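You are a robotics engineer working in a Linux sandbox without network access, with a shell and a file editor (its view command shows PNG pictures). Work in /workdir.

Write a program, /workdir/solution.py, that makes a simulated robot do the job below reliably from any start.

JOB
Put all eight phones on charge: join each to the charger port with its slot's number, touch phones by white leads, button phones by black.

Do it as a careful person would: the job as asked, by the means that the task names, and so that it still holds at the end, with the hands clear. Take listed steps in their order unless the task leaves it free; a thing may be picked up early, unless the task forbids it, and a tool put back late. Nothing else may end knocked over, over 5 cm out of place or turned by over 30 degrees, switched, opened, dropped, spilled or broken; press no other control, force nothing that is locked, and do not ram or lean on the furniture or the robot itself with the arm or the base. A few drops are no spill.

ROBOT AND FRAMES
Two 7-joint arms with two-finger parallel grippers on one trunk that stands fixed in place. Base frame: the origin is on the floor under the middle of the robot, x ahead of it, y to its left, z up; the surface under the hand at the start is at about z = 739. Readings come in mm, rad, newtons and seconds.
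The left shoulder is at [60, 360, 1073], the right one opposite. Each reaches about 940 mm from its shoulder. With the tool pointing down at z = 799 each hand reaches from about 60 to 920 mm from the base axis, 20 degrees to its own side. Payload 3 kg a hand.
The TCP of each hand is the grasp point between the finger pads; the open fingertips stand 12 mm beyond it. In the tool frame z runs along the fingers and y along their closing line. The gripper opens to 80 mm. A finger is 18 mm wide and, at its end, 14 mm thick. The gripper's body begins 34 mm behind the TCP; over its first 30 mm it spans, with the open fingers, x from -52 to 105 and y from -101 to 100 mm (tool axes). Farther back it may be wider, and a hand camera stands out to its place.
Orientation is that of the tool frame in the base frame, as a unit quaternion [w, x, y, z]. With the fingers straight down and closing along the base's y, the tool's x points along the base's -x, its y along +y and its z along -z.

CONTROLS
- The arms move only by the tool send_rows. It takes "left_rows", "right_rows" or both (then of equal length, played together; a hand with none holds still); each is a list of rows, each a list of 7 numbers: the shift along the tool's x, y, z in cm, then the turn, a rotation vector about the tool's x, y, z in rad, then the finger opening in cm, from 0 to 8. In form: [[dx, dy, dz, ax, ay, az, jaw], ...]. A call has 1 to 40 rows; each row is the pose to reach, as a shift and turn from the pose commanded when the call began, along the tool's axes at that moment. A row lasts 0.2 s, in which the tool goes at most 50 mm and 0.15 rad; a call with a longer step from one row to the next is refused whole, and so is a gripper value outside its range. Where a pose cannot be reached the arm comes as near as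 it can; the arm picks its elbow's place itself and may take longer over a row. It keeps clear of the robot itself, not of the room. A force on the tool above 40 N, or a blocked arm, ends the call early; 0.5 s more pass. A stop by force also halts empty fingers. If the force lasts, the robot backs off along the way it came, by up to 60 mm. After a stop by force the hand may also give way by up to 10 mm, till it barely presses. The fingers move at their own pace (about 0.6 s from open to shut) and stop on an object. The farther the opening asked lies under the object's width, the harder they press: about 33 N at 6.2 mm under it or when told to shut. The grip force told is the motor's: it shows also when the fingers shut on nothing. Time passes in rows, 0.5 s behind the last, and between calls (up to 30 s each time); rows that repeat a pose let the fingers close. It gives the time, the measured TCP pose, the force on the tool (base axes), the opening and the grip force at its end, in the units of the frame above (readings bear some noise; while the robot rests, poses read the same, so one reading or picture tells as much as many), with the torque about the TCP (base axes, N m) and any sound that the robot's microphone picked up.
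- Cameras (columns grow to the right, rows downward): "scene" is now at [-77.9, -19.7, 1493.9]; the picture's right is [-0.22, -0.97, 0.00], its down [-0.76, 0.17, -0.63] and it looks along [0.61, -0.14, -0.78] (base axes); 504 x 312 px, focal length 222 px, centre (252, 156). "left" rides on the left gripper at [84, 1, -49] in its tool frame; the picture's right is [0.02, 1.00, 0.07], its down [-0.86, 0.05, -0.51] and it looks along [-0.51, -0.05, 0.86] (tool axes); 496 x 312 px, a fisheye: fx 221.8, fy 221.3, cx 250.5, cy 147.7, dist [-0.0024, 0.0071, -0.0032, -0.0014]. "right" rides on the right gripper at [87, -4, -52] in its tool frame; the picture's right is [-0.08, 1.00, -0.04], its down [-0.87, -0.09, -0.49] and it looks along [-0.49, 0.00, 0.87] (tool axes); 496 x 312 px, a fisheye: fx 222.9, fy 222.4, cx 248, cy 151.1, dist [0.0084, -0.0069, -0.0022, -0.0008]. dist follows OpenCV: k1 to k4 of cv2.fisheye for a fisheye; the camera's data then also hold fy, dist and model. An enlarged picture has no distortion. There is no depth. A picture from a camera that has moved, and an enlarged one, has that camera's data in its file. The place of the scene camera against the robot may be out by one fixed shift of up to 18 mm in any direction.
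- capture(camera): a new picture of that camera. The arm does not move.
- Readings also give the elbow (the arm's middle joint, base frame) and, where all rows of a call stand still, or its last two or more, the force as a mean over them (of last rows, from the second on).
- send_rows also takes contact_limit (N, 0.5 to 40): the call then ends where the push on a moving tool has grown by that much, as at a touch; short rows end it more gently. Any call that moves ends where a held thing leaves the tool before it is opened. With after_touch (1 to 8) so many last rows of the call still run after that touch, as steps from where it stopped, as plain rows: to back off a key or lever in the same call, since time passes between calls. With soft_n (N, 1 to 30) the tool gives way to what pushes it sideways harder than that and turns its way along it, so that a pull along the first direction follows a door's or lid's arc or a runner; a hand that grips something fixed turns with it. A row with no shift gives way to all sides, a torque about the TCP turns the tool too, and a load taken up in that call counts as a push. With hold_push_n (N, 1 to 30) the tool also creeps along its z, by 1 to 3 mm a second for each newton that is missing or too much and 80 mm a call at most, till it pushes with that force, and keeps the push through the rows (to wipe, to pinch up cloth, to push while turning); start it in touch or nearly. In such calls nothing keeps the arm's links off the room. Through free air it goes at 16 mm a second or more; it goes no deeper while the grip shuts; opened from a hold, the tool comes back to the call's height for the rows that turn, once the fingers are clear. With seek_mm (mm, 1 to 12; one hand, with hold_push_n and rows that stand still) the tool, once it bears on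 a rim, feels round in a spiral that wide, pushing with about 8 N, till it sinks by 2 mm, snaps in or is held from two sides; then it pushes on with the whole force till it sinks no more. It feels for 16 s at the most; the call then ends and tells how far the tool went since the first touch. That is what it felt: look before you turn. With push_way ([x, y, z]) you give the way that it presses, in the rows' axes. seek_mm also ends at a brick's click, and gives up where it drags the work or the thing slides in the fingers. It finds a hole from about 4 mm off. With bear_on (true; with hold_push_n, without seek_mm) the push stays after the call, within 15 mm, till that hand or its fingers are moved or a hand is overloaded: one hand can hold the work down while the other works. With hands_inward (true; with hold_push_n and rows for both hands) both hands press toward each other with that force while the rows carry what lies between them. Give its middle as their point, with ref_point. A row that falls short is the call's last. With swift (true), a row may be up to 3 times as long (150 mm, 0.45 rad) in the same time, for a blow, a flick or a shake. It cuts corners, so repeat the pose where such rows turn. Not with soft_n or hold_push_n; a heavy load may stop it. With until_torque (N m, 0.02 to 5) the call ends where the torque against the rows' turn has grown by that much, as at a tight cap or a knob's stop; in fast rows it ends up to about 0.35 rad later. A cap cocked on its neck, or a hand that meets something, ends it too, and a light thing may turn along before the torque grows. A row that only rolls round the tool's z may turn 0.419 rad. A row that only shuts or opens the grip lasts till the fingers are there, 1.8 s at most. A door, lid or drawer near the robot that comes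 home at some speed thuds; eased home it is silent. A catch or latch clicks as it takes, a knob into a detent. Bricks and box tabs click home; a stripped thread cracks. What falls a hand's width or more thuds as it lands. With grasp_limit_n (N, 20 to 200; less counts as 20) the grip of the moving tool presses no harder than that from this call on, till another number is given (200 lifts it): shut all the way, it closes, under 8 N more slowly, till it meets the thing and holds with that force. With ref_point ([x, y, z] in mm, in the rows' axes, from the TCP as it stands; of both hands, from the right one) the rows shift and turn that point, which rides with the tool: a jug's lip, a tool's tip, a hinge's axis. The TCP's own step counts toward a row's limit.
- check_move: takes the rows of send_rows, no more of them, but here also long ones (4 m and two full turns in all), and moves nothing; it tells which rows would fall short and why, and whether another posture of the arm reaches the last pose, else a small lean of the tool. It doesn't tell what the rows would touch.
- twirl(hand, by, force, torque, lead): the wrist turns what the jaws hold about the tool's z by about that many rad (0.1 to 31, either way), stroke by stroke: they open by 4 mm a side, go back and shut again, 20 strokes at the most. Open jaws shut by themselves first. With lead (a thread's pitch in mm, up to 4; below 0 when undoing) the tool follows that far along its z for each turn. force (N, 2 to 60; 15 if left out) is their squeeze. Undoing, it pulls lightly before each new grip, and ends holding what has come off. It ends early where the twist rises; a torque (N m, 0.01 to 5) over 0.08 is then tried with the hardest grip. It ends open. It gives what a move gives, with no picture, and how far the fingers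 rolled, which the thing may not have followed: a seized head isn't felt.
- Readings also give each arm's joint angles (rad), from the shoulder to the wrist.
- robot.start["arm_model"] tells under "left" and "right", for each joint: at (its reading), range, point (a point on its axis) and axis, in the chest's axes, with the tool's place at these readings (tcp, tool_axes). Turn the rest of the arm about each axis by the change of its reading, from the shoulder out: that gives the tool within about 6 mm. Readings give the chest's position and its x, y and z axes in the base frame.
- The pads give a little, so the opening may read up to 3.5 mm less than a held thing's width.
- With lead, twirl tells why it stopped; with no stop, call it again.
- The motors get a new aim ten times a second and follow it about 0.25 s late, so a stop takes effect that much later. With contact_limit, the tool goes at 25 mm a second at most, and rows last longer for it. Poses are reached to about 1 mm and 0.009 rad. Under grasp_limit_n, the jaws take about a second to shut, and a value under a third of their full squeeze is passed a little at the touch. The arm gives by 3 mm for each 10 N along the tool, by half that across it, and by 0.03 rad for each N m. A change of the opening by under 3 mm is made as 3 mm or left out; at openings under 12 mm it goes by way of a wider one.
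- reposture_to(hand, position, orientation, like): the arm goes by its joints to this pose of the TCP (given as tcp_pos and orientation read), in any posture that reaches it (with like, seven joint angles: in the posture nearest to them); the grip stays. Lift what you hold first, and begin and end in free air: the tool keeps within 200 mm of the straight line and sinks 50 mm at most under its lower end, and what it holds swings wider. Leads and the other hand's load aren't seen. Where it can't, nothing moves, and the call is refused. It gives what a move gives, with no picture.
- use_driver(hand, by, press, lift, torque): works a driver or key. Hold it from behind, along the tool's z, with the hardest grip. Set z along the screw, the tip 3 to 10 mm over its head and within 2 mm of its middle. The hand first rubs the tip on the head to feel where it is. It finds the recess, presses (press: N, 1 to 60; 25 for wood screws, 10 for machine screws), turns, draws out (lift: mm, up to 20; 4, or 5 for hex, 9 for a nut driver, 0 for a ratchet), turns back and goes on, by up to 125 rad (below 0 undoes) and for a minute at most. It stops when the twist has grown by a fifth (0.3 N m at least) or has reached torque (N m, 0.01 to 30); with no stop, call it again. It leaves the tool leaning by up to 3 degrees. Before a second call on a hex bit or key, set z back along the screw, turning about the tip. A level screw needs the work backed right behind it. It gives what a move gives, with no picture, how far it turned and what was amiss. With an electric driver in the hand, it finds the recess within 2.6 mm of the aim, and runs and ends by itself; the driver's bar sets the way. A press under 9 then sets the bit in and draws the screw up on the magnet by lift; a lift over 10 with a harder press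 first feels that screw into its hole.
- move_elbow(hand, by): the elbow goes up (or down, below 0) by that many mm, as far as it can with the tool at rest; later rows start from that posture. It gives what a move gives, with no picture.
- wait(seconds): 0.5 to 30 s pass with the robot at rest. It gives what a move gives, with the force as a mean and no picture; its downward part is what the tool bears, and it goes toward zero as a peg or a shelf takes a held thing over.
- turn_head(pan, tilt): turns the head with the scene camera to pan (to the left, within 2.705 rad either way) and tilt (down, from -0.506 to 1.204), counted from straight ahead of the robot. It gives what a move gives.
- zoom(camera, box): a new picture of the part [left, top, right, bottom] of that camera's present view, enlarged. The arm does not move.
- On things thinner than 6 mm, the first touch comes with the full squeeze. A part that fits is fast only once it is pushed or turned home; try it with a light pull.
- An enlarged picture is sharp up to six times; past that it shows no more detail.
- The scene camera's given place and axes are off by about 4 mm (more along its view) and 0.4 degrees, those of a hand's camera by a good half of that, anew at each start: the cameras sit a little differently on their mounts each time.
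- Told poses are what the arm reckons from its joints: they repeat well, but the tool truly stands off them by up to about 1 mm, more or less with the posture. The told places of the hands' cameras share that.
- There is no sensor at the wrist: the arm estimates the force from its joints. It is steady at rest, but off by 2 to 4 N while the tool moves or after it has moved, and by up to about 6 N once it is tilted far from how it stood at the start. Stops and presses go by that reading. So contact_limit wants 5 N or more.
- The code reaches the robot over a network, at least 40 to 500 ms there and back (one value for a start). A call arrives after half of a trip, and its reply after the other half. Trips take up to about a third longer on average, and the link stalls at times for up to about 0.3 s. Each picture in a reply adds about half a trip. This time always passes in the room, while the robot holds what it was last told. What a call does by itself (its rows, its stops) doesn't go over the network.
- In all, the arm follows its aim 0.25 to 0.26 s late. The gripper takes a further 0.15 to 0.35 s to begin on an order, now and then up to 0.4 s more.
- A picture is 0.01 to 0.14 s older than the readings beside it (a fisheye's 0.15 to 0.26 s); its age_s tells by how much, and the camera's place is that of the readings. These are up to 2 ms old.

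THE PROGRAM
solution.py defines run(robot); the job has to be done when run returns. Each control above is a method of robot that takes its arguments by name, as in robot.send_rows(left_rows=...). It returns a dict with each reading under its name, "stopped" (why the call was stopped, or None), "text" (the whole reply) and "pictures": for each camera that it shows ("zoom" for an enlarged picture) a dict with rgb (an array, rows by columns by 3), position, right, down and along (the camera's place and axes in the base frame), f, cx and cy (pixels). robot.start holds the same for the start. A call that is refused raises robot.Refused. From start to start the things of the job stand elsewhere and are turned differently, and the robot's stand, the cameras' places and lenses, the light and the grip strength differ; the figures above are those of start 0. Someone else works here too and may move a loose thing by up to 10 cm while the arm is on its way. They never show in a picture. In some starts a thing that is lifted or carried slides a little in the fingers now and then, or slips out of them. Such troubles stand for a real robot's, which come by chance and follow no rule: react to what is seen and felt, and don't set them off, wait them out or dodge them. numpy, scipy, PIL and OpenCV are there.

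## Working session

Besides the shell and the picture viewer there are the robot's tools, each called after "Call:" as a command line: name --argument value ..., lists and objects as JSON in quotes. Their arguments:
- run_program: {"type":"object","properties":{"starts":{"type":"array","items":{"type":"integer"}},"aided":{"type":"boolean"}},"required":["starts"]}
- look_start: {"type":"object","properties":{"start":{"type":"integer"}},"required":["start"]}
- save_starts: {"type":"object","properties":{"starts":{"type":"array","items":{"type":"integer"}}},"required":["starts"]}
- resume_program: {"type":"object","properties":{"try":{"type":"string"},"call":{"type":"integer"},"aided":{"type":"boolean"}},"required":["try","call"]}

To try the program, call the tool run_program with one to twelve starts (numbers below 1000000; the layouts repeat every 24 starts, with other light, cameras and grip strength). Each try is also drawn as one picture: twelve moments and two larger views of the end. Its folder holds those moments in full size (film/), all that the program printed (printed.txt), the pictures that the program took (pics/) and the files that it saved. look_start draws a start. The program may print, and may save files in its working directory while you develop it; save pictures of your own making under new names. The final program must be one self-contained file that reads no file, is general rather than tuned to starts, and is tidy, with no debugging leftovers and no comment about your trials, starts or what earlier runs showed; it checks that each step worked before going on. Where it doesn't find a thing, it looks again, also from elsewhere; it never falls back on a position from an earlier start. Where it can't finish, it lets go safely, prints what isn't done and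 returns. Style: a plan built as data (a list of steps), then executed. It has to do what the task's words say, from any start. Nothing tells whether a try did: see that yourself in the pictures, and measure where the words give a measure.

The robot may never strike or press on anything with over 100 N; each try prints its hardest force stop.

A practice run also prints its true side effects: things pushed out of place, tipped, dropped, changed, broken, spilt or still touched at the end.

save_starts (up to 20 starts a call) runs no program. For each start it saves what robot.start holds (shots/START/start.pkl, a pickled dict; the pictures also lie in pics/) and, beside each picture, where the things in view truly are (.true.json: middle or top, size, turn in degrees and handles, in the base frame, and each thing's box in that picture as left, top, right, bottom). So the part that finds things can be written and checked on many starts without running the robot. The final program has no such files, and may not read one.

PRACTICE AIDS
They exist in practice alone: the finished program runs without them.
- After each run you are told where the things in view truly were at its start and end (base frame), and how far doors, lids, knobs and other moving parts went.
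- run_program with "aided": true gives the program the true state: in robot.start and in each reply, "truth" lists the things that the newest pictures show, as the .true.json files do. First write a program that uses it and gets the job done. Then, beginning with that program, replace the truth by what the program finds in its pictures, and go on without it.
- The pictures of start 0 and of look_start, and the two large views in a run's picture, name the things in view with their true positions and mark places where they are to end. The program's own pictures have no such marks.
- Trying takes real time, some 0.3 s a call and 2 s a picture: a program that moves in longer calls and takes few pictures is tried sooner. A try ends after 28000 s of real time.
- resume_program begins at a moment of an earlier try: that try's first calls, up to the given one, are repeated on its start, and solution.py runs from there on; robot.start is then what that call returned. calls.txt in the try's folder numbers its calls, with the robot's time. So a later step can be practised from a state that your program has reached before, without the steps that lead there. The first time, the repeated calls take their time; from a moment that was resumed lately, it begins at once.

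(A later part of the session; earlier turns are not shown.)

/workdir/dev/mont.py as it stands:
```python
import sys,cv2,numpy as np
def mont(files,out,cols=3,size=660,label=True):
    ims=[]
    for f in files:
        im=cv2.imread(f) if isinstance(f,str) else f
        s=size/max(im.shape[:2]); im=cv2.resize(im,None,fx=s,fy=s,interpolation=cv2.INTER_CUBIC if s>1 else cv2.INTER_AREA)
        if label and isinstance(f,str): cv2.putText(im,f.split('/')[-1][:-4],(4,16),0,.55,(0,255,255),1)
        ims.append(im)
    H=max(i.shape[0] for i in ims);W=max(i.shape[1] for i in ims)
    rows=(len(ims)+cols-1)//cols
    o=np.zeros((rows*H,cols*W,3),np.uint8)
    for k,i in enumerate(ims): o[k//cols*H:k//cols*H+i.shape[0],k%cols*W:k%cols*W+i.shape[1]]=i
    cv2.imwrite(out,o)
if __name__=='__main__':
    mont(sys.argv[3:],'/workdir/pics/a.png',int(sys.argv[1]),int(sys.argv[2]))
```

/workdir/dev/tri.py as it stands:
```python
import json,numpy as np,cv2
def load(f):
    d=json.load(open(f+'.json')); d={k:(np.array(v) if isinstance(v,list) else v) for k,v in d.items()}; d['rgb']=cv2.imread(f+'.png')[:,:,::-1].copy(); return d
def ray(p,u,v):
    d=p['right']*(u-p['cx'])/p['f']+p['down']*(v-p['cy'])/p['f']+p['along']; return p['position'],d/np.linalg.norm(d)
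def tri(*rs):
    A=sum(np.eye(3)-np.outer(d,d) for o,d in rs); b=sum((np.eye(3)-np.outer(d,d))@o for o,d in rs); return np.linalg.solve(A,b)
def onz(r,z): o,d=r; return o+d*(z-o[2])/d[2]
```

```bash
cd /workdir && cat parts/40_view.py parts/60_station.py parts/65_chart.py
```

```text
# ---------------------------------------------------------------- pictures

def sample(image, pixels):
    """The image's values between its pixels, for columns and rows (..., 2)."""
    flat = pixels.reshape(-1, 2).astype(np.float32)
    padded = np.resize(flat, (-(-len(flat) // 1024), 1024, 2))
    values = cv2.remap(image, padded, None, cv2.INTER_LINEAR, borderMode=cv2.BORDER_REPLICATE)
    return values.reshape(-1, *image.shape[2:])[:len(flat)].reshape(pixels.shape[:-1] + image.shape[2:])


class View:
    """An undistorted picture whose camera is placed in a given frame."""

    def __init__(self, picture, frame, mount_error=np.zeros(6)):
        origin, axes = frame
        told = np.column_stack([picture["right"], picture["down"], picture["along"]])
        self.picture = picture
        self.axes = axes.T @ told @ turn(mount_error[3:])
        self.place = (picture["position"] + told @ mount_error[:3] - origin) @ axes
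        self.focal = picture["f"]
        self.middle = vec(picture["cx"], picture["cy"]) - 0.5
        self.size = vec(*picture["rgb"].shape[1::-1])
        self.blurred = {}

    def pixels(self, points):
        seen = (points - self.place) @ self.axes
        return self.middle + self.focal * seen[..., :2] / np.maximum(seen[..., 2:], 1)

    def shows(self, points, border=1):
        pixels = self.pixels(points)
        return ((pixels >= border) & (pixels <= self.size - 1 - border)).all(-1)

    def scale(self, point):
        """Pixels to a mm at a point."""
        return self.focal / np.linalg.norm(point - self.place)

    def at_pixels(self, pixels, blur):
        if blur not in self.blurred:
            self.blurred[blur] = cv2.GaussianBlur(self.picture["rgb"].astype(np.float32), (0, 0), blur)
        return sample(self.blurred[blur], pixels)

    def colours(self, points):
        return self.at_pixels(self.pixels(points), 0.7)

    def edge_fit(self, edges, blur):
        """From 0 to 1: how plainly the colour changes across each edge (..., 2, 3)."""
        blur = 1.5 ** round(np.log(np.clip(blur, 1, 12)) / np.log(1.5))
        ends = self.pixels(edges)
        run = ends[..., 1:, :] - ends[..., :1, :]
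        across = unit(run[..., ::-1] * (1, -1)) * blur
        along = ends[..., :1, :] + run * vec(0.125, 0.375, 0.625, 0.875)[:, None]
        sides = [np.sqrt(self.at_pixels(along + way * across, blur)) for way in (-1, 1)]
        step = np.linalg.norm((sides[0] - sides[1]).mean(-2), axis=-1)
        return step / (step + 1.5)

    def nearest_steps(self, edges):
        """For each edge: the pixel near its middle where the colour steps, and the way across, by its worth."""
        ends = self.pixels(edges)
        run = ends[:, 1] - ends[:, 0]
        across, offsets = unit(run[:, ::-1] * (1, -1)), span(5, 0.25)
        along = ends[:, :1] + run[:, None] * np.linspace(0.05, 0.95, 16)[:, None]
        profiles = self.at_pixels(along[:, None] + offsets[:, None, None] * across[:, None, None], 0.7).mean(2)
        steps = np.linalg.norm(profiles[:, 8:] - profiles[:, :-8], axis=-1)
        peak = (steps - 0.6 * steps.max(1, keepdims=True)).clip(0) + 1e-9
        strength = np.ptp(steps, axis=1) * np.linalg.norm(run, axis=1).clip(0, 30) / 30
        worth = strength / np.hypot(strength, 20) * self.shows(edges.mean(1), 6)
        return ends.mean(1) + across * (peak @ offsets[4:-4] / peak.sum(1))[:, None], across * worth[:, None]


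def fit_outline(views, outline, limits, reach):
    """The values within their limits whose outline lies best on the views' edges, and how well.

    outline maps a view and values (n, k) to edges (n, m, 2, 3); reach tells how many mm it may be off.
    """
    random = np.random.default_rng(0)
    tries = random.uniform(-1, 1, (500 * len(limits), len(limits)))
    centre = outline(views[0], tries[:1] * 0).mean((0, 1, 2))
    for width in np.geomspace(max(reach / 12, 0.3), 0.04, 4 * len(limits)):
        scores = np.mean([view.edge_fit(outline(view, tries * limits), width * view.scale(centre))
                          for view in views], (0, 2))
        best = tries[np.argsort(-scores)[:20]]
        base, one, another = best[random.integers(20, size=(3, 250))]
        jitter = random.normal(0, width / reach, base.shape)
        tries = np.vstack([best, np.clip(base + 0.6 * (one - another) + jitter, -1, 1)])

    def misses(shares, steps):
        middles = [view.pixels(outline(view, shares[None] * limits)[0]).mean(1) for view in views]
        return np.concatenate([*(((middle - pixel) * across).sum(1)
                                 for middle, (pixel, across) in zip(middles, steps)), 0.5 * shares])

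    shares = best[0]
    for _ in range(3):
        steps = [view.nearest_steps(outline(view, shares[None] * limits)[0]) for view in views]
        shares = least_squares(misses, shares, args=(steps,), loss="cauchy", f_scale=0.5).x
    global LAST; LAST = misses(shares, steps)  # dev
    return shares * limits, scores.max()


def charger_pattern(step):
    """The charger's top from above: white, with dark ports and numbers, on a darker bench."""
    x, y = np.moveaxis(grid(span(42, step), span(150, step)), -1, 0)
    off_port = np.where(np.abs(y) < 120, np.abs(y % 30 - 15), 99)
    pattern = np.where((np.abs(x + 3) < 27) & (np.abs(y) < 127), 1.0, 0.25)
    pattern[(np.abs(x) < 3) & (off_port < 6.5)] = 0.1
    pattern[(np.abs(x + 18) < 9) & (off_port < 4.5)] = 0.4
    return cv2.GaussianBlur(pattern.astype(np.float32), (0, 0), 0.8)


def match_charger(view, around, reach, yaws, rises, step):
    """Likeness, and the bench frame within the view's frame, of the best match."""
    pattern = charger_pattern(step)
    plane = grid(span(reach[0] + 42, step), span(reach[1] + 150, step), [CHARGER_TOP])[:, :, 0]
    best = (-1.0, None)
    for yaw in yaws:
        axes = turn(EZ * yaw)
        for rise in rises:
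            points = plane @ axes.T + around + rise * EZ
            whiteness = view.colours(points).min(-1)
            likeness = cv2.matchTemplate(whiteness, pattern, cv2.TM_CCOEFF_NORMED)
            i, j = np.unravel_index(likeness.argmax(), likeness.shape)
            top = points[i + pattern.shape[0] // 2, j + pattern.shape[1] // 2]
            if likeness[i, j] > best[0] and view.shows(top):
                best = (float(likeness[i, j]), (top - CHARGER_TOP * EZ, axes))
    return best


# ---------------------------------------------------------------- finding the station

def find_station(robot, arms):
    """Find the charger with the head's camera, turning the head if need be."""
    pan, tilt = robot.start["head pan, tilt"]
    size = vec(*robot.start["pictures"]["scene"]["rgb"].shape[1::-1])
    box = np.r_[size // 4, 3 * size // 4].astype(int).tolist()
    for aside, lower in ((0, 0), (0.4, 0), (-0.4, 0), (0, 0.25), (0, -0.25), (0.8, 0), (-0.8, 0)):
        if aside or lower:
            robot.turn_head(pan=pan + aside, tilt=min(tilt + lower, 1.2))
        view = View(robot.zoom(camera="scene", box=box)["pictures"]["zoom"], BASE)
        likeness, frame = match_charger(view, vec(500, -50, BENCH_HEIGHT), (220, 450),
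                                        np.radians(span(24, 3)), [0], 3)
        if likeness > 0.65:
            for arm in arms:
                arm.set_frame(frame)
            return
    raise Setback("the charger is nowhere to be seen")


def find_rim(views, place, rim, reach, rise=0.0):
    """Where the mouth of a port or socket shows near its place, and how plainly."""
    shift, score = fit_outline(views, lambda view, shifts: place + rim + shifts[:, None, None],
                               vec(reach, reach, rise), reach)
    return place + shift, score


def sight_station(arm):
    """Pictures of the ports and sockets with the hand turned several ways."""
    stands = [(vec(20, 0, 290), attitude(np.pi, 0.2)), (vec(60, 0, 260), attitude(np.pi, 0)),
              (vec(110, 0, 270), attitude(arm.side * 1.9, 0.3)),
              (vec(110, 0, 270), attitude(-arm.side * 1.9, 0.3)),
              (vec(30, 0, 250), attitude(np.pi, -0.6))]
    sights = [(CHARGER_TOP * EZ, 130), (vec(128, 88, 144), 85), (vec(128, -88, 144), 85)]
    likeness, pictures = 0.0, []
    for stand in stands:
        if not arm.travel(arm.postures([stand]), FIXTURES):
            continue
        if likeness < 0.65:
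            likeness, frame = match_charger(arm.look(CHARGER_TOP * EZ, 190), 0 * EZ, (50, 50),
                                            np.radians(span(4, 0.5)), span(21, 3), 2)
            arm.set_frame(nested(arm.frame, frame) if likeness >= 0.65 else arm.frame)
        else:
            pictures += [arm.look(middle, radius).picture for middle, radius in sights
                         if unit(arm.camera_place - middle)[2] > 0.55]
    return pictures


def fit_station(arm, pictures, reach):
    """Fit the bench frame and the seat of the hand's camera to the ports and sockets."""
    sightings = []
    for picture in pictures:
        view = View(picture, arm.frame, arm.mount_error)
        for index, (place, rim) in enumerate(LANDMARKS):
            if view.shows(place, 25) and unit(view.place - place)[2] > 0.55:
                found, score = find_rim([view], place, rim, reach)
                if score > 0.4:
                    sightings.append((picture, index, view.pixels(found), view.scale(found)))
    if len(sightings) < 20:
        raise Setback(f"the {arm.name} hand sees too little of the station")

    def misfit(values):
        frame = nested(arm.frame, (values[:3], turn(EZ * values[3] / 300)))
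        mount_error = values[4:10] / (1, 1, 1, 300, 300, 300)
        places = np.array([place for place, _ in LANDMARKS])
        places[8:] = places[8:] @ turn(EZ * values[10] / 300) + values[11:]
        misses = [(View(picture, frame, mount_error).pixels(places[index]) - pixel) / scale
                  for picture, index, pixel, scale in sightings]
        doubts = values[4:] * np.r_[[0.12] * 3, [0.25] * 3, [0.8] * 4]
        return np.r_[np.ravel(misses), doubts], frame, mount_error, places

    best = least_squares(lambda values: misfit(values)[0], np.zeros(14), loss="soft_l1", f_scale=0.3)
    misses, frame, arm.mount_error, places = misfit(best.x)
    arm.sockets = dict(zip(SOCKETS, places[8:]))
    arm.set_frame(frame)
    note("calibrated", arm.name, len(sightings), np.median(np.abs(misses)), (np.abs(misses) > 1.5).sum(), best.x, frame[0], rotvec_of(frame[1])[2])  # dev
    return np.median(np.abs(misses))


def calibrate(arm):
    pictures = sight_station(arm)
    fit_station(arm, pictures, 9)
    if fit_station(arm, pictures, 3) > 0.5:
        raise Setback(f"the {arm.name} hand's pictures of the station do not agree")


# ---------------------------------------------------------------- finding the leads

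MAP = grid(np.arange(-230, 330), np.arange(-520, 520), [4])[:, :, 0]
OVER_LANE, OVER_SIDE, OVER_BACK = vec(0, 215, 390), vec(110, 230, 390), vec(185, 90, 410)


def hidden(points, eye, boxes):
    """Which points have one of the boxes between them and the eye."""
    result = np.zeros(points.shape[:-1], bool)
    for box in boxes:
        ends = [(corner - points) / (eye - points + 1e-6) for corner in box]
        result |= np.minimum(*ends).max(-1).clip(0) < np.maximum(*ends).min(-1)
    return result


def plug_pattern(kind):
    """Points on and around a lying plug, and how much of each it covers."""
    points = grid(np.arange(-46, 23), span(14, 1), [0]).reshape(-1, 3)
    x, y = points[:, 0], np.abs(points[:, 1])
    half = np.select([x > kind.pin, x > 0, x >= -BODY, x >= -BODY - SLEEVE],
                     [-9, kind.pin_width / 2, kind.width / 2 + 0.3, 2.8], 1.7)
    cover = cv2.GaussianBlur(np.clip(half - y + 0.5, 0, 1).reshape(69, 29), (0, 0), 0.9).ravel()
    near = (x < kind.pin + 8) & (y < np.where(x < -BODY - SLEEVE, 7, kind.width / 2 + 5))
    return points[near], cover[near]


class Chart:
    """The bench from above, a pixel to the mm, with the leads that stand out from it."""

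    def __init__(self, views):
        image, total = np.zeros(MAP.shape), np.zeros(MAP.shape[:2])
        for view in views:
            pixels = view.pixels(MAP)
            weight = np.clip(np.minimum(pixels, view.size - 1 - pixels).min(-1) / 30, 0, 1)
            weight *= (view.focal / 500) ** 4
            image += view.at_pixels(pixels, 0.7) * weight[..., None]
            total += weight
        eye = views[0].place
        self.side = int(np.sign(eye[1]))
        screens = [*STATION + [[-2], [2]], *STATION[3:] + (BODY + SLEEVE) * EZ, MAINS_CORD]
        self.seen = (total > 0) & ~hidden(MAP, eye, screens)
        self.seen &= MAP[..., 1] * self.side > np.where(MAP[..., 0] < -30, -110, -40)
        self.bench = self.seen & ((MAP[..., :2] > BENCH_TOP[0]) & (MAP[..., :2] < BENCH_TOP[1])).all(-1)
        self.image = image / (total[..., None] + 1e-9)
        red, green, blue = np.moveaxis(np.log(self.image + 8), -1, 0)
        self.bright = self.standing_out((green + blue) / 2)
        self.dark = self.standing_out(-red)
        self.grey = self.standing_out(blue - red)
        self.cords = {"white": self.bright.clip(0, 1),
                      "black": np.sqrt(self.dark.clip(0) * (self.grey + 0.03).clip(0))}
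        covered = (self.bright > 0.45) | (self.grey * (self.dark.clip(0) + 0.3) > 0.08)
        self.clutter = np.float32(covered & self.bench)

    def standing_out(self, layer):
        """A layer less the bare bench around each point."""
        usual = np.median(layer[self.bench])
        coded = np.where(self.bench, np.clip(128 + 110 * (layer - usual), 0, 255),
                         255 * (MAP.sum(-1) % 2))
        ground = (cv2.medianBlur(coded.astype(np.uint8), 51) - 127.5) / 110 + usual
        return ((layer - ground) * self.seen).astype(np.float32)

    @staticmethod
    def read(layer, points):
        return sample(layer, (points - MAP[0, 0])[..., 1::-1])

    def plug_near(self, spot, kind, colour):
        """The plug of that kind which matches best around a spot."""
        layer = self.bright if colour == "white" else self.grey
        points, cover = plug_pattern(kind)
        points = points + BODY / 2 * EX
        yaw = 0.0
        for shifts, turns, stride in ((grid(span(21, 3), span(2, 2), [0]), span(180, 10), 3),
                                      (grid(span(2, 1), span(1.5, 0.75), [0]), span(8, 2), 1)):
            shifts, yaws = shifts.reshape(-1, 3), yaw + np.radians(turns)
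            across = np.swapaxes(turn(yaws[:, None] * EZ), 1, 2)
            values = self.read(layer, spot + (shifts[:, None] + points[::stride]) @ across[:, None])
            values = values.clip(-0.05)
            likeness = (unit(values - values.mean(-1, keepdims=True))
                        @ unit(cover[::stride] - cover[::stride].mean()))
            i, j = np.unravel_index(likeness.argmax(), likeness.shape)
            spot, yaw = spot + shifts[j] @ across[i], yaws[i]
        place = vec(*spot[:2], kind.thick / 2) + BODY / 2 * heading(yaw)
        return Plug(kind, colour, place, yaw, likeness[i, j])

    def plugs(self, colour, least=0.75):
        """The loose plugs of one colour."""
        layer, faintest = (self.bright, 0.4) if colour == "white" else (self.grey, 0.1)
        disc = cv2.getStructuringElement(cv2.MORPH_ELLIPSE, (7, 7))
        thick = cv2.GaussianBlur(cv2.morphologyEx(layer * self.bench, cv2.MORPH_OPEN, disc), (0, 0), 6)
        peaks = (thick == cv2.dilate(thick, np.ones((9, 9)))) & (thick > faintest / 2)
        found = [self.plug_near(spot, kind, colour)
                 for spot in MAP[peaks][np.argsort(-thick[peaks])[:40]]
                 for kind in (CHARGER_PLUG, PHONE_PLUGS[colour])]
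        kept = []
        for plug in sorted(found, key=lambda plug: -plug.likeness):
            tail = plug.at(np.arange(-45, -10)[:, None])
            is_white = np.median(self.read(self.bright, tail)) > 0.45
            apart = [np.linalg.norm(plug.at(-BODY / 2) - other.at(-BODY / 2)) for other in kept]
            whole = self.read(np.float32(self.seen), plug.at(vec(3, -12, -27)[:, None])).min() > 0.5
            if plug.likeness > least and whole and is_white == (colour == "white") and min(apart, default=99) > 10:
                kept.append(plug)
        return kept

    def trace(self, plug, end=None):
        """The cord from a plug on, in steps of 4 mm, and how plainly it shows (up to an end plug)."""
        layer, in_sight = self.cords[plug.colour], np.float32(self.bench)
        full = np.median(self.read(layer, plug.at(-BODY - SLEEVE - np.arange(8)[:, None]))) + 1e-3
        tracks, angles, scores = plug.at(-BODY - SLEEVE)[None, None], vec(plug.yaw + np.pi), vec(0)
        bends, last_bends, arrivals = span(0.45, 0.05), vec(0), []
        for step in range(1, int(CORD / 4) + 5):
            tried = angles[:, None] + bends
            points, aside = tracks[:, -1:] + 4 * heading(tried), 4 * heading(tried + np.pi / 2)
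            on, left, right = (np.minimum(self.read(layer, points + way * aside) / full, 1.1)
                               for way in (0, 1, -1))
            gain = np.where(self.read(in_sight, points) > 0.5, on - 0.4 * np.minimum(left, right), 0.55)
            totals = scores[:, None] + gain - 2 * bends ** 2 - 12 * (bends - last_bends[:, None]) ** 2
            if end:
                to_go = np.linalg.norm(points - end.at(-BODY - SLEEVE), axis=-1)
                totals -= 0.3 * (to_go - max(CORD + 8 - 4 * step, 5)).clip(0)
            order = np.argsort(-totals, axis=None)[:4000]
            cells = np.rint(np.dstack([points[..., :2] / 2.5, tried / 0.2])).reshape(-1, 3)[order]
            order = order[np.sort(np.unique(cells @ (1e6, 1e3, 1), return_index=True)[1])[:700]]
            i, j = np.unravel_index(order, totals.shape)
            tracks = np.concatenate([tracks[i], points[i, j, None]], 1)
            angles, scores, last_bends = tried[i, j], totals[i, j], bends[j]
            if end and abs(4 * step - CORD) < 20:
                there = (to_go[i, j] < 5) & (np.cos(angles - end.yaw) > 0.8)
                arrivals += list(zip(tracks[there], scores[there] / step))
        return max(arrivals, key=lambda arrival: arrival[1], default=(tracks[0], 0.0))

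    def cord(self, plug):
        """Points along a plug and its cord."""
        return np.vstack([plug.at(vec(5, -5, -15, -25)[:, None]), self.trace(plug)[0]])

    def partner(self, plug, ends):
        """The end that the cord from a charger plug leads to, if it shows."""
        scores = {end: self.trace(plug, end)[1] for end in ends}
        note("partners", plug.place[:2].round(), [round(float(t), 2) for t in scores.values()])  # dev
        return max((end for end in ends if scores[end] > 0.7), key=scores.get, default=None)

    def littered(self, centre, yaw, along, across, but=()):
        """How many square mm of leads lie in two strips beside a line, but for one given cord."""
        points = grid(np.arange(*along), np.r_[np.arange(*across), -np.arange(*across)], [0])
        points = centre + points.reshape(-1, 3) @ turn(EZ * yaw).T
        points = points[self.read(self.clutter, points) > 0.5]
        if len(but) and len(points):
            points = points[np.linalg.norm((points[:, None] - but)[..., :2], axis=-1).min(1) > 11]
        return len(points)

    def beside(self, plug):
        """How many square mm of leads lie where leaning fingers would take the plug."""
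        half = plug.kind.width / 2
        return self.littered(plug.at(-GRIP_BACK), plug.yaw, (-5, 12), (half + 3.5, half + 19))


def survey(arms, side, stand):
    """Chart one side of the bench, with that side's arm if it reaches the stand."""
    pose = stand * (1, side, 1), attitude(side * np.pi / 2, 0.2)
    tiles = [(50, 200, 340), (-75, 90, 165), (-75, 340, 165), (180, 340, 165), (200, 120, 165)]
    for arm in sorted(arms, key=lambda arm: arm.side != side):
        goals = arm.postures([pose], WITH_CORDS)
        if len(goals) and arm.travel(goals):
            chart = Chart([arm.look(vec(x, side * y, 0), radius) for x, y, radius in tiles])
            cv2.imwrite(f"chart{CALLS[0]:04d}.png", chart.image[::-1, ::-1, ::-1].astype(np.uint8))  # dev
            return chart
    return None
```

```bash
cd /workdir && cat parts/70_handle.py
```

```text
# ---------------------------------------------------------------- taking a plug

LEAN = np.radians(50)   # of the fingers over a lying plug; a quarter turn less stands it upright
GRIP_BACK = 18.0
PADS_GIVE = 0.7


def finger_drop(tool):
    """How far the fingers reach under the TCP."""
    return 12 * abs(tool[2, 2]) + 9 * abs(tool[2, 0])


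def unrolled(axes):
    """A held plug's axes, rolled so that its width lies between the fingers."""
    top = unit(np.cross(axes[:, 0], -EY))
    return np.column_stack([axes[:, 0], np.cross(top, axes[:, 0]), top])


def grasp_pose(plug):
    tool = attitude(plug.yaw, LEAN)
    return vec(*plug.at(-GRIP_BACK)[:2], finger_drop(tool)), tool


def plug_edges(kind, eyes):
    """A plug's outlines (n, m, 2, 3) as seen from the eyes (n, 3), all in its own frame."""
    def extreme(width, thick, radius, way):
        return np.sign(way) * vec(0, width / 2 - radius, thick / 2 - radius) + radius * way

    toward = unit(eyes * (0, 1, 1))
    aside = np.cross(toward, EX)
    body, pin = (kind.width, kind.thick, BODY_ROUND), (kind.pin_width, kind.pin_thick, kind.pin_round)
    ridge = extreme(*body, toward) - BODY_ROUND * toward - BODY * EX
    root = toward * np.sum(extreme(*pin, toward) * toward, 1, keepdims=True)
    edges = []
    for way in (aside, -aside):
        side, pin_side = extreme(*body, way), extreme(*pin, way)
        edges += [(side - x * EX, side - (x + 5) * EX) for x in (2, 7, 12, 17)]
        edges += [(pin_side + x * EX, pin_side + (x + kind.pin / 3) * EX) for x in (0.6, 0.6 + kind.pin / 3)]
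        edges += [(kind.pin * EX + 0 * pin_side, kind.pin * EX + 0.6 * pin_side), (root, root + 0.8 * pin_side),
                  (ridge, side - BODY_ROUND * way - BODY * EX),
                  (2.65 * way - (BODY + 2) * EX, 2.3 * way - (BODY + SLEEVE - 1) * EX)]
    return np.moveaxis(np.array(edges), 2, 0)


def fit_plug(views, kind, pose, limits):
    """The plug's pose near a given one, and how well it shows.

    The limits are shifts along its axes and turns about them, counted at the place where it is gripped.
    """
    def poses(values):
        axes = pose[1] @ turn(values[:, 3:] * (0, 1, 1)) @ turn(values[:, 3:] * (1, 0, 0))
        return pose[0] + (values[:, :3] - GRIP_BACK * EX) @ pose[1].T + GRIP_BACK * axes[..., 0], axes

    def outline(view, values):
        places, axes = poses(values)
        eyes = ((view.place - places)[:, None] @ axes)[:, 0]
        return places[:, None, None] + plug_edges(kind, eyes) @ np.swapaxes(axes, 1, 2)[:, None]

    values, score = fit_outline(views, outline, limits, limits[:2].max())
    found = tuple(part[0] for part in poses(values[None]))
    note("fit", views[0].picture["call"], kind.width, score, values[:3], np.degrees(values[3:]))  # dev
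    keep(f"fit{views[0].picture['call']}", (*views, kind.width, found, pose, limits))  # dev
    return found, score


def look_closer(arm, plug, above):
    """Look from two places above a plug how it lies; False if it is not there."""
    ahead, left = heading(plug.yaw), heading(plug.yaw + np.pi / 2)
    pairs = [[shifted(above, (aside + way * 20) * left - way * slant * ahead) for way in (1, -1)]
             for aside in (0, 16, -16) for slant in (15, -15, 0)]
    views = []
    for pose in next((pair for pair in pairs if arm.can_follow(pair)), [above]):
        if not arm.follow([pose], jaw=66):
            raise Setback("the hand met something above the plug")
        views.append(arm.look(plug.at(-9), 33))
    place, axes = plug.place, turn(EZ * plug.yaw)
    for limits in (vec(6, 6, 3.3, 0, 0, 0.15), vec(2, 2, 3.3, 1.57, 0.25, 0.06)):
        on_bench = vec(*place[:2], plug.kind.thick / 2 + 2.6), axes
        (place, axes), score = fit_plug(views, plug.kind, on_bench, limits)
    if score > 0.3:
        plug.place = place
        plug.yaw, plug.pitch, plug.roll = Rotation.from_matrix(axes).as_euler("ZYX")
    note("lies", plug.colour, plug.kind.width, score, place, np.degrees([plug.yaw, plug.pitch, plug.roll]))  # dev
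    return score > 0.3


def touch_bench(arm, pose, jaw):
    """Bring the open fingers down till they rest on something; returns how far above the pose."""
    arm.follow([raised(pose, 30)], jaw=jaw, rest=1)
    if arm.follow([raised(pose, 7)], pace=10):
        arm.follow([raised(pose, -6)], pace=1.0, contact_limit=6)
    floor = arm.measured()[0][2] - pose[0][2]
    note("touch", floor, arm.force)  # dev
    if floor > 6:
        raise Setback("the fingers met something above the bench")
    return floor


def check_grip(arm, kind=None):
    """Make sure that the fingers hold a plug of that kind, or else any part of a lead."""
    least, most = (kind.thick - 1.8, np.hypot(kind.width, kind.thick)) if kind else (1, 19)
    if not least < arm.opening < most:
        raise Setback("the fingers do not hold what they should")


def close_on(arm, kind=None):
    arm.glide(jaw=0, rest=2)
    note("closed", kind and kind.width, arm.opening, arm.reading("finger_force"))  # dev
    check_grip(arm, kind)


def carry(arm, stops, kind=None, **options):
    """Take what the fingers hold through poses or postures."""
    for stop in stops:
        if isinstance(stop, tuple):
            arrived = arm.follow([stop], **options)
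        else:
            arrived = arm.swing(stop) or not arm.reply["stopped"] and arm.follow([arm.linkage.pose(stop)])
        if not arrived:
            raise Setback("the hand was stopped with the lead")
        if np.linalg.norm(arm.force) > 9: note("FORCE", arm.force)  # dev
        check_grip(arm, kind)


def pick(arm, plug):
    """From above the plug, take it with leaning fingers; returns its pose in the tool frame."""
    grasp = grasp_pose(plug)
    floor = touch_bench(arm, grasp, plug.kind.width + 7)
    arm.follow([raised(grasp, floor + 0.6)])
    close_on(arm, plug.kind)
    place, axes = relative(plug.pose, arm.measured())
    centred = turn(np.cross(axes[:, 0], unit(axes[:, 0] * (1, 0, 1))))
    return place * (1, 0, 1), centred @ axes


def measure_held(arm, kind, held):
    """Look how the plug sits in the fingers now."""
    check_grip(arm, kind)
    flat = abs(arm.opening + PADS_GIVE - kind.width) < 0.8
    expected = nested(arm.measured(), (held[0], unrolled(held[1]) if flat else held[1]))
    views = [arm.look(expected[0] - (BODY - kind.pin) / 2 * expected[1][:, 0], 24)]
    fit_plug(views, kind, expected, vec(5, 2, 3, 0 if flat else 0.3, 0.2, 0.05))  # dev
    pose, score = fit_plug(views, kind, expected, vec(5, 2, 0, 0 if flat else 0.3, 0, 0.05))
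    return relative(pose if score > 0.3 else expected, arm.measured())


def release(arm):
    """Open the fingers a little and draw them up."""
    arm.glide(jaw=max(arm.opening + 10, 20), rest=2)
    arm.glide(vec(*arm.position[:2], max(arm.position[2], 112)), pace=30)


def put_down(arm, ways):
    """Go back along the first of the ways that the arm can manage, and let go of the lead."""
    note("PUT DOWN", arm.opening)  # dev
    try:
        for grasp, through in ways if arm.jaw == 0 and arm.opening > 1 else ():
            chains, _ = arm.plans(Way(grasp, through, [(arm.position, arm.tool)]), arm.joints)
            if len(chains):
                carry(arm, [*chains[0][-2::-1], raised(grasp, 6)])
                break
    finally:
        release(arm)


# ---------------------------------------------------------------- plugging in

UPRIGHT = np.column_stack([-EZ, -EY, -EX])
PROBES = [(0, 0), (1.3, 0), (-1.3, 0), (2.6, 0), (-2.6, 0), (0, 1.2), (0, -1.2), (3.8, 0), (-3.8, 0)]
# Where the plug's tip stops for a look on its way, counted from the mouth.
TO_PORT = [vec(-20, 30, 95), vec(-15, 3, 45), vec(-15, 3, 12)]
TO_SOCKET = [vec(-25, 40, 60), vec(-15, -15, 45), vec(-5, 0, 14)]


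def poised(mouth, kind, held, depth=0.0):
    """The tool's pose that has the plug upright with its tip that deep in the mouth."""
    tool = UPRIGHT @ (unrolled(held[1]) if kind.pin_round else held[1]).T
    return mouth + (kind.pin - depth) * EZ - tool @ held[0], tool


def approach(mouth, kind, held):
    inward = np.sign(PORTS[4][1] - mouth[1])
    stops = TO_PORT if kind is CHARGER_PLUG else TO_SOCKET * vec(1, inward, 1)
    return [shifted(poised(mouth, kind, held), stop) for stop in stops]


def way_in(plug, mouth):
    """The last poses, down to the seat, if the plug is taken as it lies."""
    held = relative(plug.pose, grasp_pose(plug))
    return [*approach(mouth, plug.kind, held), poised(mouth, plug.kind, held, plug.kind.pin)]


def tip(pose, kind, held):
    place, axes = nested(pose, held)
    return place + kind.pin * axes[:, 0]


def push_on(arm, most, travel):
    """Push down step by step till the force reads that much; True once the plug snaps home."""
    for _ in range(int(travel / 2.5)):
        if "snap" in arm.heard or arm.force[2] > most or not arm.glide(arm.position - 2.5 * EZ, pace=1.5):
            break
        note("  push", arm.measured()[0] - arm.position, arm.measured()[0][2], arm.force, arm.opening)  # dev
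    return "snap" in arm.heard


def rock(arm, kind, held):
    """Tip a jammed plug a little each way, till it slips on; True if it snaps home."""
    position, tool = arm.position, arm.tool
    pivot, level = tip((position, tool), kind, held), tip(arm.measured(), kind, held)[2]
    for axis in (EY, -EY, EX, -EX, 0 * EZ):
        tilt = turn(0.045 * axis)
        arm.follow([(pivot + tilt @ (position - pivot), tilt @ tool)], rest=1)
        note("  rock", axis, level - tip(arm.measured(), kind, held)[2], arm.force)  # dev
        if "snap" in arm.heard or tip(arm.measured(), kind, held)[2] < level - 1.5:
            break
    return "snap" in arm.heard


def ease_off(arm):
    arm.glide(vec(*arm.position[:2], arm.measured()[0][2]), pace=4)


def seat(arm, mouth, kind, held):
    """From just above the mouth, feel the held plug in and push it till it snaps home."""
    def sunk():
        return mouth[2] - tip(arm.measured(), kind, held)[2]

    arm.heard = ""
    arm.follow([poised(mouth, kind, held, -2.5)], pace=2)
    lag = (tip(arm.measured(), kind, held) - mouth) * (1, 1, 0)
    for back, aside in PROBES:
        aim = mouth - lag - back * unit(arm.tool[:, 0] * (1, 1, 0)) + aside * arm.tool[:, 1]
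        arm.follow([poised(aim, kind, held, -2.5)], pace=2)
        unloaded = arm.force[2]
        arm.follow([poised(aim, kind, held, 5.5)], pace=1.5)
        note("  probe", (back, aside), sunk(), arm.force - unloaded * EZ, tip(arm.measured(), kind, held) - mouth)  # dev
        if sunk() > 1.2 and (push_on(arm, unloaded + 18, kind.pin + 10) or rock(arm, kind, held)
                             or push_on(arm, unloaded + 23, kind.pin)):
            note("SEATED", kind.width, (back, aside), sunk(), arm.force[2] - unloaded, tip(arm.measured(), kind, held) - mouth)  # dev
            return ease_off(arm)
        ease_off(arm)
        held = measure_held(arm, kind, held)
        note("  no snap, sunk", sunk())  # dev
        if sunk() > max(kind.pin / 2, 3.5):
            return press_home(arm, tip(arm.measured(), kind, held) + (kind.pin + BODY) * EZ - lag, kind)
        arm.glide(arm.position + (3 + max(sunk(), 0)) * EZ, pace=2)
        if nested(arm.measured(), held)[0][2] > arm.position[2] - finger_drop(arm.tool) + 0.4 * kind.pin:
            break
    raise Setback("the plug does not go in")


def loosen(arm):
    """Open the fingers just clear of the plug, away from its neighbour."""
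    arm.glide(arm.position + 0.7 * arm.tool[:, 1], jaw=max(arm.opening + 3.3, 12.2), rest=2)


def press_home(arm, back, kind):
    """Press on the back of a plug that stands part of the way in."""
    note("PRESS HOME", back)  # dev
    loosen(arm)
    above = back - arm.tool @ vec(9, 0, 12) + 2 * EZ
    arm.glide(vec(*arm.position[:2], above[2]), above, pace=5)
    arm.glide(jaw=6.2, rest=3)
    snapped = push_on(arm, arm.force[2] + 29, kind.pin + 14)
    arm.glide(above, pace=5)
    if not snapped:
        raise Setback("the plug does not snap home")


def let_go(arm):
    """Draw the fingers off the seated plug and straighten the hand on the way up."""
    loosen(arm)
    position, tool = arm.position, arm.tool
    back, aside = unit(tool[:, 0] * (1, 1, 0)), tool[:, 1]
    arm.glide(position + 16 * back + 2 * EZ, pace=8)
    keep(f"after{CALLS[0]}", (arm.look(position - 10 * back - 8 * EZ, 34),))  # dev
    arm.follow([(position + far * back + wide * aside + high * EZ, turn(aside * angle) @ tool)
                for far, wide, high, angle in ((30, 8, 47, 0.15), (46, 20, 130, 0.5))])


def deliver(arm, kind, held, mouth):
    """Bring the held plug near the mouth, look where that is and seat the plug; returns where."""
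    views = []
    for stop in approach(mouth, kind, held):
        carry(arm, [stop], kind)
        views.append(arm.look(mouth, 20))
        if len(views) == 2:
            held = measure_held(arm, kind, held)
    found, score = find_rim(views, mouth, kind.rim, 3.5, 3.5)
    note("mouth", arm.name, views[0].picture["call"], found - mouth, score, arm.joints)  # dev
    keep(f"mouth{views[0].picture['call']}", (*views, mouth, kind.width))  # dev
    mouth = found if score > 0.3 else mouth
    if kind is CHARGER_PLUG:
        level = poised(mouth, kind, held, -2.5)
        arm.follow([shifted(level, vec(-15, 2.5, 0)), shifted(level, 2.5 * EY)], pace=6)
    seat(arm, mouth, kind, held)
    let_go(arm)
    return mouth
```

```bash
cd /workdir && ls; ls runs 2>/dev/null | tail -5; cat dev/lib.py; cat dev/sum.py; cat dev/plan.py; cat dev/ch.py
```

```text
dev
parts
parts_017
parts_018
parts_019
pics
runs
shots
solution.py
start0
019_start4
019_start5
019_start6
019_start7
019_start8
import glob,sys,json,os,time,pickle
for _f in sorted(glob.glob('/workdir/parts/*.py')): exec(compile(open(_f).read(),_f,'exec'))
sys.path.insert(0,'/workdir/dev')
from tri import load
from mont import mont
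np.set_printoptions(precision=2,suppress=True,linewidth=170)
def save(img,name='a'): cv2.imwrite(f'/workdir/pics/{name}.png',np.clip(img,0,255).astype(np.uint8)[:,:,::-1])
def tile(ims,cols):
    H=max(i.shape[0] for i in ims);W=max(i.shape[1] for i in ims);rows=-(-len(ims)//cols)
    o=np.zeros((rows*(H+2),cols*(W+2),3),np.float32)
    for k,i in enumerate(ims): o[k//cols*(H+2):k//cols*(H+2)+i.shape[0],k%cols*(W+2):k%cols*(W+2)+i.shape[1]]=i
    return o
def picof(run,call):
    calls=[l.split() for l in open(f'{run}/calls.txt')]
    z=[int(c[0]) for c in calls if len(c)>3 and c[3]=='zoom']
    files=sorted(glob.glob(f'{run}/pics/*_zoom.png'),key=lambda f:int(os.path.basename(f).split('_')[0]))
    z=z[len(z)-len(files):]
    return load(files[z.index(call)][:-4])
def px(p,s=1): return (int(round((519-p[1])*s)),int(round((329-p[0])*s)))
def draw(chart,plugs=(),lines=(),layer=None):
    im=np.ascontiguousarray(np.clip((chart.image if layer is None else np.dstack([layer]*3))[::-1,::-1],0,255).astype(np.uint8))
    for l in lines:
        for p in l: cv2.circle(im,px(p),1,(0,255,255),-1)
    for p in plugs:
        c=(255,0,0) if p.kind is CHARGER_PLUG else (0,255,0)
        cv2.line(im,px(p.at(-24)),px(p.at(0)),c,1);cv2.circle(im,px(p.at(p.kind.pin)),2,c,-1)
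        cv2.putText(im,f'{p.likeness:.2f}',px(p.place+vec(12,20,0)),0,.4,c,1)
    return im
def charts(s,r='012'):
    run=f'runs/{r}_start{s}';d=pickle.load(open(run+'/frames.pkl','rb'))
    return {n:Chart([View(picof(run,k),d[n][0],d[n][1]) for k in d[n][2]]) for n in d}
KINDS={16:CHARGER_PLUG,12:PHONE_PLUGS['white'],10:PHONE_PLUGS['black'],9.5:PHONE_PLUGS['black'],12.4:PHONE_PLUGS['white']}
def asview(d):
    v=View.__new__(View); v.__dict__.update(d); v.blurred={}; return v
def overlay(v,edges,s=1,col=(0,255,0)):
    im=cv2.resize(np.ascontiguousarray(v.picture['rgb']),None,fx=s,fy=s,interpolation=cv2.INTER_CUBIC)
    for a,b in (v.pixels(edges)+.5)*s-.5: cv2.line(im,tuple(int(x*16) for x in a),tuple(int(x*16) for x in b),col,1,cv2.LINE_AA,4)
    return im
def fits(run):
    for f in sorted(glob.glob(run+'/fit*.pkl'),key=lambda f:int(f.split('fit')[-1][:-4])):
        d,w,pose=pickle.load(open(f,'rb'))[:3]; yield asview(d),KINDS[w],pose
class Mock:
    class Refused(Exception): pass
    def __init__(s,n):
        s.start=pickle.load(open(f'/workdir/shots/{n}/start.pkl','rb')); s.state=dict(s.start); s.n=0
        s.link={h:Linkage(s.start['arm_model'][h],vec(*s.start['chest position']),BASE) for h in ('left','right')}
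    def put(s,h,q):
        p,T=[a[0] for a in s.link[h].forward(np.array(q)[None])[:2]]
        s.state=dict(s.state,**{h+'_joint angles':list(q),h+'_tcp_pos':p,h+'_orientation':np.roll(Rotation.from_matrix(T).as_quat(),1)},stopped=None,text=''); s.n+=1; return s.state
    def reposture_to(s,hand,position,orientation,like): return s.put(hand,like)
    def send_rows(s,**k):
        h='left' if 'left_rows' in k else 'right'; q=np.array(s.state[h+'_joint angles'])[None]; p,T=[a[0] for a in s.link[h].forward(q)[:2]]; ok=True
        for r in np.array(k[h+'_rows']): q,g=s.link[h].inverse(q,p+T@r[:3]*10,T@turn(r[3:6]),5); ok&=g[0]
        r=s.put(h,q[0]); r['text']='' if ok else 'out of reach'; return r
def mock(n):
    r=Mock(n); L,R=Arm(r,'left'),Arm(r,'right'); L.other,R.other=R,L
    d=pickle.load(open(f'/workdir/runs/012_start{n}/frames.pkl','rb'))
    for a in (L,R): a.set_frame(d[a.name][0]); a.swing(PARKED)
    return L,R
def trace(run):
    out=[];f=open(f'/workdir/runs/{run}/trace.pkl','rb')
    while True:
        try: out.append(pickle.load(f))
        except EOFError: return out
def state(run,call):
    import re
    n=max(k for k in (int(re.findall(r'state(\d+)',f)[0]) for f in glob.glob(f'/workdir/runs/{run}/state*.pkl')) if k<=call)
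    return pickle.load(open(f'/workdir/runs/{run}/state{n}.pkl','rb'))
def mock_at(run,call):
    st=state(run,call); r=Mock.__new__(Mock); r.start=st['start']
    for p in r.start['pictures'].values(): p['rgb']=np.zeros(p['rgb'],np.uint8)
    r.n=0; r.link={h:Linkage(r.start['arm_model'][h],vec(*r.start['chest position']),BASE) for h in ('left','right')}
    r.state=[t[3] for t in trace(run) if t[0]<=call and 'left_tcp_pos' in t[3]][-1]
    job=Job(r); job.__dict__.update(st['job'])
    for a in job.arms: a.__dict__.update(st['arms'][a.name]); a.reply=r.state; a.set_frame(a.frame)
    return job
Mock.check_move=lambda s,**k: {'text':'all'}
KINDS[12.5]=PHONE_PLUGS['white']
def plug_over(v,kind,pose,s=1):
    e=plug_edges(kind,((v.place-pose[0])@pose[1])[None])[0]@pose[1].T+pose[0]; return overlay(v,e,s)
def oldfits(run):
    for f in sorted(glob.glob(f'/workdir/runs/{run}/fit*.pkl'),key=lambda f:int(f.split('fit')[-1][:-4])):
        d,w,found,pose,lim=pickle.load(open(f,'rb')); yield asview(d),KINDS[w],found,pose,lim
import re
def pk(run,name,call):
    n=max(k for k in (int(re.findall(name+r'(\d+)',f)[0]) for f in glob.glob(f'/workdir/runs/{run}/{name}*.pkl')) if k<=call)
    return n,[asview(t) if isinstance(t,dict) else t for t in pickle.load(open(f'/workdir/runs/{run}/{name}{n}.pkl','rb'))]
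def crop(im,v,point,r,size=240,s=1,g=0.7):
    c=(v.pixels(point)+.5)*s-.5; k=size/(2*r*v.scale(point)*s)
    return 255*(cv2.warpAffine(im,np.array([[k,0,size/2-k*c[0]],[0,k,size/2-k*c[1]]]),(size,size),flags=cv2.INTER_LINEAR)/255.)**g
def label(im,t):
    im=np.ascontiguousarray(im.clip(0,255).astype(np.uint8)); cv2.putText(im,t,(3,13),0,.45,(255,255,0),1); return im
"""sum.py RUN [starts]: one compact line of events for each try"""
import sys,glob,re
CODES={"free end":"END","met something above the b":"MET","do not hold":"HOLD","not where":"GONE","was stopped":"STOP","not go in":"NOGO","not snap":"NOSNAP","has room":"ROOM","laid ready":"READY","to be seen":"NONE"}
for f in sorted(glob.glob(f'/workdir/runs/{sys.argv[1]}_start*/log.txt'),key=lambda f:int(re.findall(r'start(\d+)',f)[0])):
    s=re.findall(r'start(\d+)',f)[0]
    if sys.argv[2:] and s not in sys.argv[2:]: continue
    out=[];probes=0;cur=None;seen={}
    for l in open(f):
        m=re.match(r'\[(\d+) (\d+)s\] +(.*)',l)
        if not m: continue
        c,t,x=m.groups(); w=x.split()
        if x.startswith('STEP connect'):
            if w[2]!=cur: out.append(f'#{w[2]}@{c}'); seen={}
            cur=w[2]
        elif w[0]=='rock':
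            if out[-1]!='r': out.append('r')
        elif w[0]=='probe': probes+=1
        elif w[0]=='SEATED': out.append(('C' if w[1]=='16' else 'P')+(str(probes) if probes>1 else '')); probes=0
        elif w[0]=='move_lead': out.append('m' if w[3]=='16' else 's')
        elif w[0]=='SETBACK': out.append(f'!{c}:'+next((v for k,v in CODES.items() if k in x),' '.join(w[1:]).replace('the ','')[:20])); probes=0
        elif w[0] in('UNPLUG','PRESS','REFUSED','CANNOT','STOPPED','SHORT','FORCE','PULLED','MOVED','EMPTY','HEARD'):
            if w[0] in seen: out[seen[w[0]]]=out[seen[w[0]]].rstrip('+')+'+'
            else: seen[w[0]]=len(out); out.append(f'{w[0]}@{c}')
    print(s,f'({t}s):',re.sub(r'\b([ms]) (?=[ms]\b)',r'\1',' '.join(out)))
exec(open('/workdir/dev/lib.py').read())
note=lambda *a:None
PLUGS=pickle.load(open('/workdir/dev/plugs.pkl','rb'))
def job_of(s): 
    j=mock_at(f'017_start{s}',40); j.in_port={}
    for a in j.arms: a.swing(PARKED)
    return j
def leads(s):
    out=[]
    for col,side,ns in (('black',-1,(8,7)),('black',1,(6,5)),('white',-1,(4,3)),('white',1,(2,1))):
        ps=sorted([Plug(CHARGER_PLUG,c,p,y) for c,k,p,y in PLUGS[s] if k and c==col and p[1]*side>0],key=lambda p:abs(p.place[0]+40))
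        out+=[(n,side,p) for n,p in zip(ns,ps)]
    return out
def ef(j,poses): return ''.join('-' if e>8 else str(min(9,int(e*10))) for e in (a.effort(poses) for a in j.arms))
"""ch.py RUN COLS SCALE start:call ...: the latest charts up to these calls"""
import sys,glob,cv2,numpy as np
run,cols,sc=sys.argv[1],int(sys.argv[2]),float(sys.argv[3]); ims=[]
for a in sys.argv[4:]:
    s,cs=a.split(':')
    for c in cs.split(','):
        f=[f for f in sorted(glob.glob(f'/workdir/runs/{run}_start{s}/chart*.png')) if int(f[-8:-4])<=int(c)][-1]
        im=cv2.imread(f); left=(im[:,:100]>0).mean()>(im[:,-100:]>0).mean()
        im=im[10:540,50:600] if left else im[10:540,440:990]
        im=cv2.resize((255*(im/255.)**0.7).astype(np.uint8),None,fx=sc,fy=sc,interpolation=cv2.INTER_AREA); cv2.putText(im,f'{s}:{int(f[-8:-4])}',(4,14),0,.5,(0,255,255),1); ims.append(im)
H,W=ims[0].shape[:2]; o=np.zeros((-(-len(ims)//cols)*(H+2),cols*(W+2),3),np.uint8)
for k,i in enumerate(ims): o[k//cols*(H+2):k//cols*(H+2)+H,k%cols*(W+2):k%cols*(W+2)+W]=i
cv2.imwrite('/workdir/pics/a.png',o)
```

```bash
cd /workdir && python dev/sum.py 019; ls runs/019_start0 | head -20; ls runs/019_start0/film; ls runs/018_start3/*.png | head -3
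```

```text
0 (2508s): #8@34 C !113:END !141:END !169:END #7@169 STOPPED@193 HEARD@193+ !195:STOP mmm !343:GONE C s r P2 #6@474 m !493:MET m !515:MET m !538:MET #5@540 m !560:MET m !583:MET m !606:MET #4@608 C ssss !785:END ssss !904:END ssss !1011:END #3@1011 C3 ssss !1203:END sss r P #2@1350 sm !1407:MET m !1429:MET m !1453:MET #1@1455 m !1478:MET m !1500:MET m !1518:MET
1 (2841s): #8@35 C s P #7@159 r C ssss !321:END s r PRESS@433 !451:NOSNAP STOPPED@452 HEARD@452 !452:right arm met someth #6@452 HEARD@453 C !538:GONE !569:GONE !600:GONE #5@602 mmsmm STOPPED@793 HEARD@794 !799:STOP m !827:HOLD s FORCE@889 m C !1006:END #4@1006 C s r P #3@1131 r C s STOPPED@1215 sss !1334:END !1353:MET REFUSED@1385 P #2@1403 m r C7 !1546:MET s !1608:MET s P3 #1@1687 s !1725:MET mmmm !1872:HOLD r C ssss !2069:END
2 (3756s): #8@39 SHORT@78+ !133:NOGO m r !245:NOGO m !262:MET #7@264 m !281:MET C r P #6@383 C s !479:ROOM s !503:MET sss !591:MET #5@593 REFUSED@604+ SHORT@605+ CANNOT@615+ m !1297:MET m !1574:MET m !1675:MET #4@1677 m C4 s r P2 #3@1853 m C s REFUSED@1968+ CANNOT@1969 ss !2110:NOGO ssss !2227:END s !2274:GONE #2@2276 C sss REFUSED@2401+ s !2443:END sss P8 #1@2609 C P2
4 (1904s): #8@34 C sss !167:MET s !185:MET s !204:MET #7@206 m C s r PRESS@383 !401:NOSNAP !426:END !452:END #6@452 C ss !549:MET s !569:MET s !589:MET #5@591 m C s r PRESS@784 !802:NOSNAP s STOPPED@831 !833:STOP s !847:HOLD #4@849 C s P8 #3@1006 m C sss P #2@1222 C r PRESS@1335 !1350:NOSNAP !1376:END !1402:END #1@1402 r C s P5
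5 (1606s): #8@39 r C4 s CANNOT@118 r P #7@185 C P2 #6@289 C sss !460:END !486:END !512:END #5@512 !549:GONE m STOPPED@587+ !587:MET s C ss !755:MET #4@757 C5 s r PRESS@943 !958:NOSNAP !985:END !1011:END #3@1011 STOPPED@1027 m C2 !1143:END !1169:END !1195:END #2@1195 C P #1@1290 m STOPPED@1301 !1301:MET m !1316:MET m !1331:MET
6 (1886s): #8@39 C r PRESS@166 !184:NOSNAP !209:END !235:END #7@235 C r PRESS@345 #6@359 C5 !436:END !462:END !488:END #5@488 sm C r PRESS@688 #4@701 C2 s P #3@826 m C s P #2@975 C P #1@1068 m !1129:ROOM !1157:NONE !1185:ROOM
7 (2658s): #8@39 m r C r P #7@180 m !200:MET m !224:MET mmmmm REFUSED@451+ !470:READY #6@470 C r P2 #5@575 mss r C6 s P2 #4@925 C s r P2 #3@1062 C ssss !1265:END ssss !1430:END ssss !1603:END #2@1603 C P4 #1@1714 CANNOT@1723 C r P8
8 (2409s): #8@39 C s P #7@165 r C ssss !333:END ssss !441:END P #6@487 C s P2 #5@618 C P #4@714 C s P2 #3@843 m C s !978:END ssss !1151:END s REFUSED@1222+ CANNOT@1223+ sss !1333:END #2@1333 C s P5 #1@1485 m C r HEARD@1672 !1677:NOGO s r PRESS@1752+ !1767:NOSNAP s REFUSED@1834+ CANNOT@1835+ s r !1930:NOSNAP
10 (1225s): #8@39 C P #7@136 C P #6@230 C s !337:END !363:END !389:END #5@389 C P #4@485 C s P #3@604 m !620:MET m !638:MET m !657:MET #2@659 C P #1@754 m !765:MET m STOPPED@778+ !779:MET m !793:MET
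11 (2529s): #8@39 r STOPPED@88+ !92:HOLD !187:NOGO m !211:MET #7@213 m !237:MET mm !320:MET m !340:MET #6@342 r C s r P #5@473 m !487:HOLD m !522:MET m !557:MET #4@559 r C ssss !721:END ssss !832:END ssss !937:END #3@937 mmm C sss r P4 #2@1259 m STOPPED@1270 !1270:MET mm C P6 #1@1449 sss STOPPED@1629+ HEARD@1629+ !1631:STOP s !1686:STOP s FORCE@1732 !1738:STOP
12 (1314s): #8@34 C P #7@129 m !148:HOLD m !170:HOLD m !192:HOLD #6@194 C s r P #5@320 C P #4@415 C s !485:MET s !507:MET s !531:MET #3@533 m C sss !707:MET s !728:MET s !746:MET #2@748 C3 P9 #1@892 s !938:MET s !987:MET s !1035:MET
13 (2071s): #8@34 m C r P4 #7@204 m r C2 r P2 #6@392 m C P #5@532 s r C P #4@690 C s P2 #3@816 r C s !997:NOGO r !1133:NOGO !1160:END #2@1160 C ssss !1351:END s STOPPED@1369+ !1372:HOLD ssss !1496:END #1@1496 STOPPED@1513+ !1515:MET !1535:MET !1554:MET
after1088.pkl
after1348.pkl
after394.pkl
after472.pkl
after659.pkl
after83.pkl
calls.txt
chart0040.png
chart0091.png
chart0097.png
chart0107.png
chart0113.png
chart0121.png
chart0127.png
chart0135.png
chart0141.png
chart0149.png
chart0155.png
chart0163.png
chart0169.png
00_0s.png
01_62s.png
02_113s.png
03_225s.png
04_387s.png
05_599s.png
06_826s.png
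07_1017s.png
08_1259s.png
09_1718s.png
10_2115s.png
11_2514s.png
runs/018_start3/chart0045.png
runs/018_start3/chart0131.png
runs/018_start3/chart0183.png
```

View /workdir/start0/pics/000_scene.png

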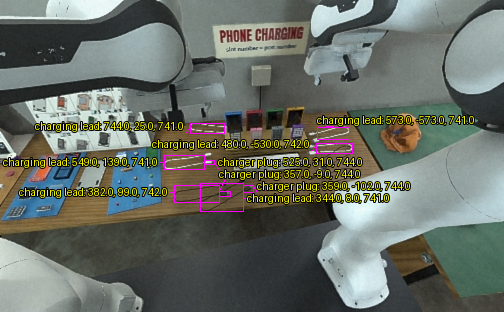

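```bash
cd /workdir && ls runs/018_start3 | grep -v -E 'pkl|chart'; ls runs/019_start0 | grep -v -E 'pkl|chart'; ls shots; ls dev; cat runs/019_start0/printed.txt | head
```

```text
calls.txt
film
film.png
log.txt
pics
printed.txt
solution.py
calls.txt
film
film.png
log.txt
pics
printed.txt
solution.py
0
1
10
11
12
13
2
3
4
5
6
7
8
9
base.py
bkin.py
ch.py
ins.py
kin.py
last.sh
lg.py
lib.py
mk.py
mont.py
plan.py
plugs.pkl
reach.py
sh.py
show.py
sub.py
sum.py
t_collect.py
t_one.py
tri.py
Not done: connect 8 -1
Not done: connect 6 1
Not done: connect 5 1
Not done: connect 4 -1
Not done: connect 2 1
Not done: connect 1 1
```

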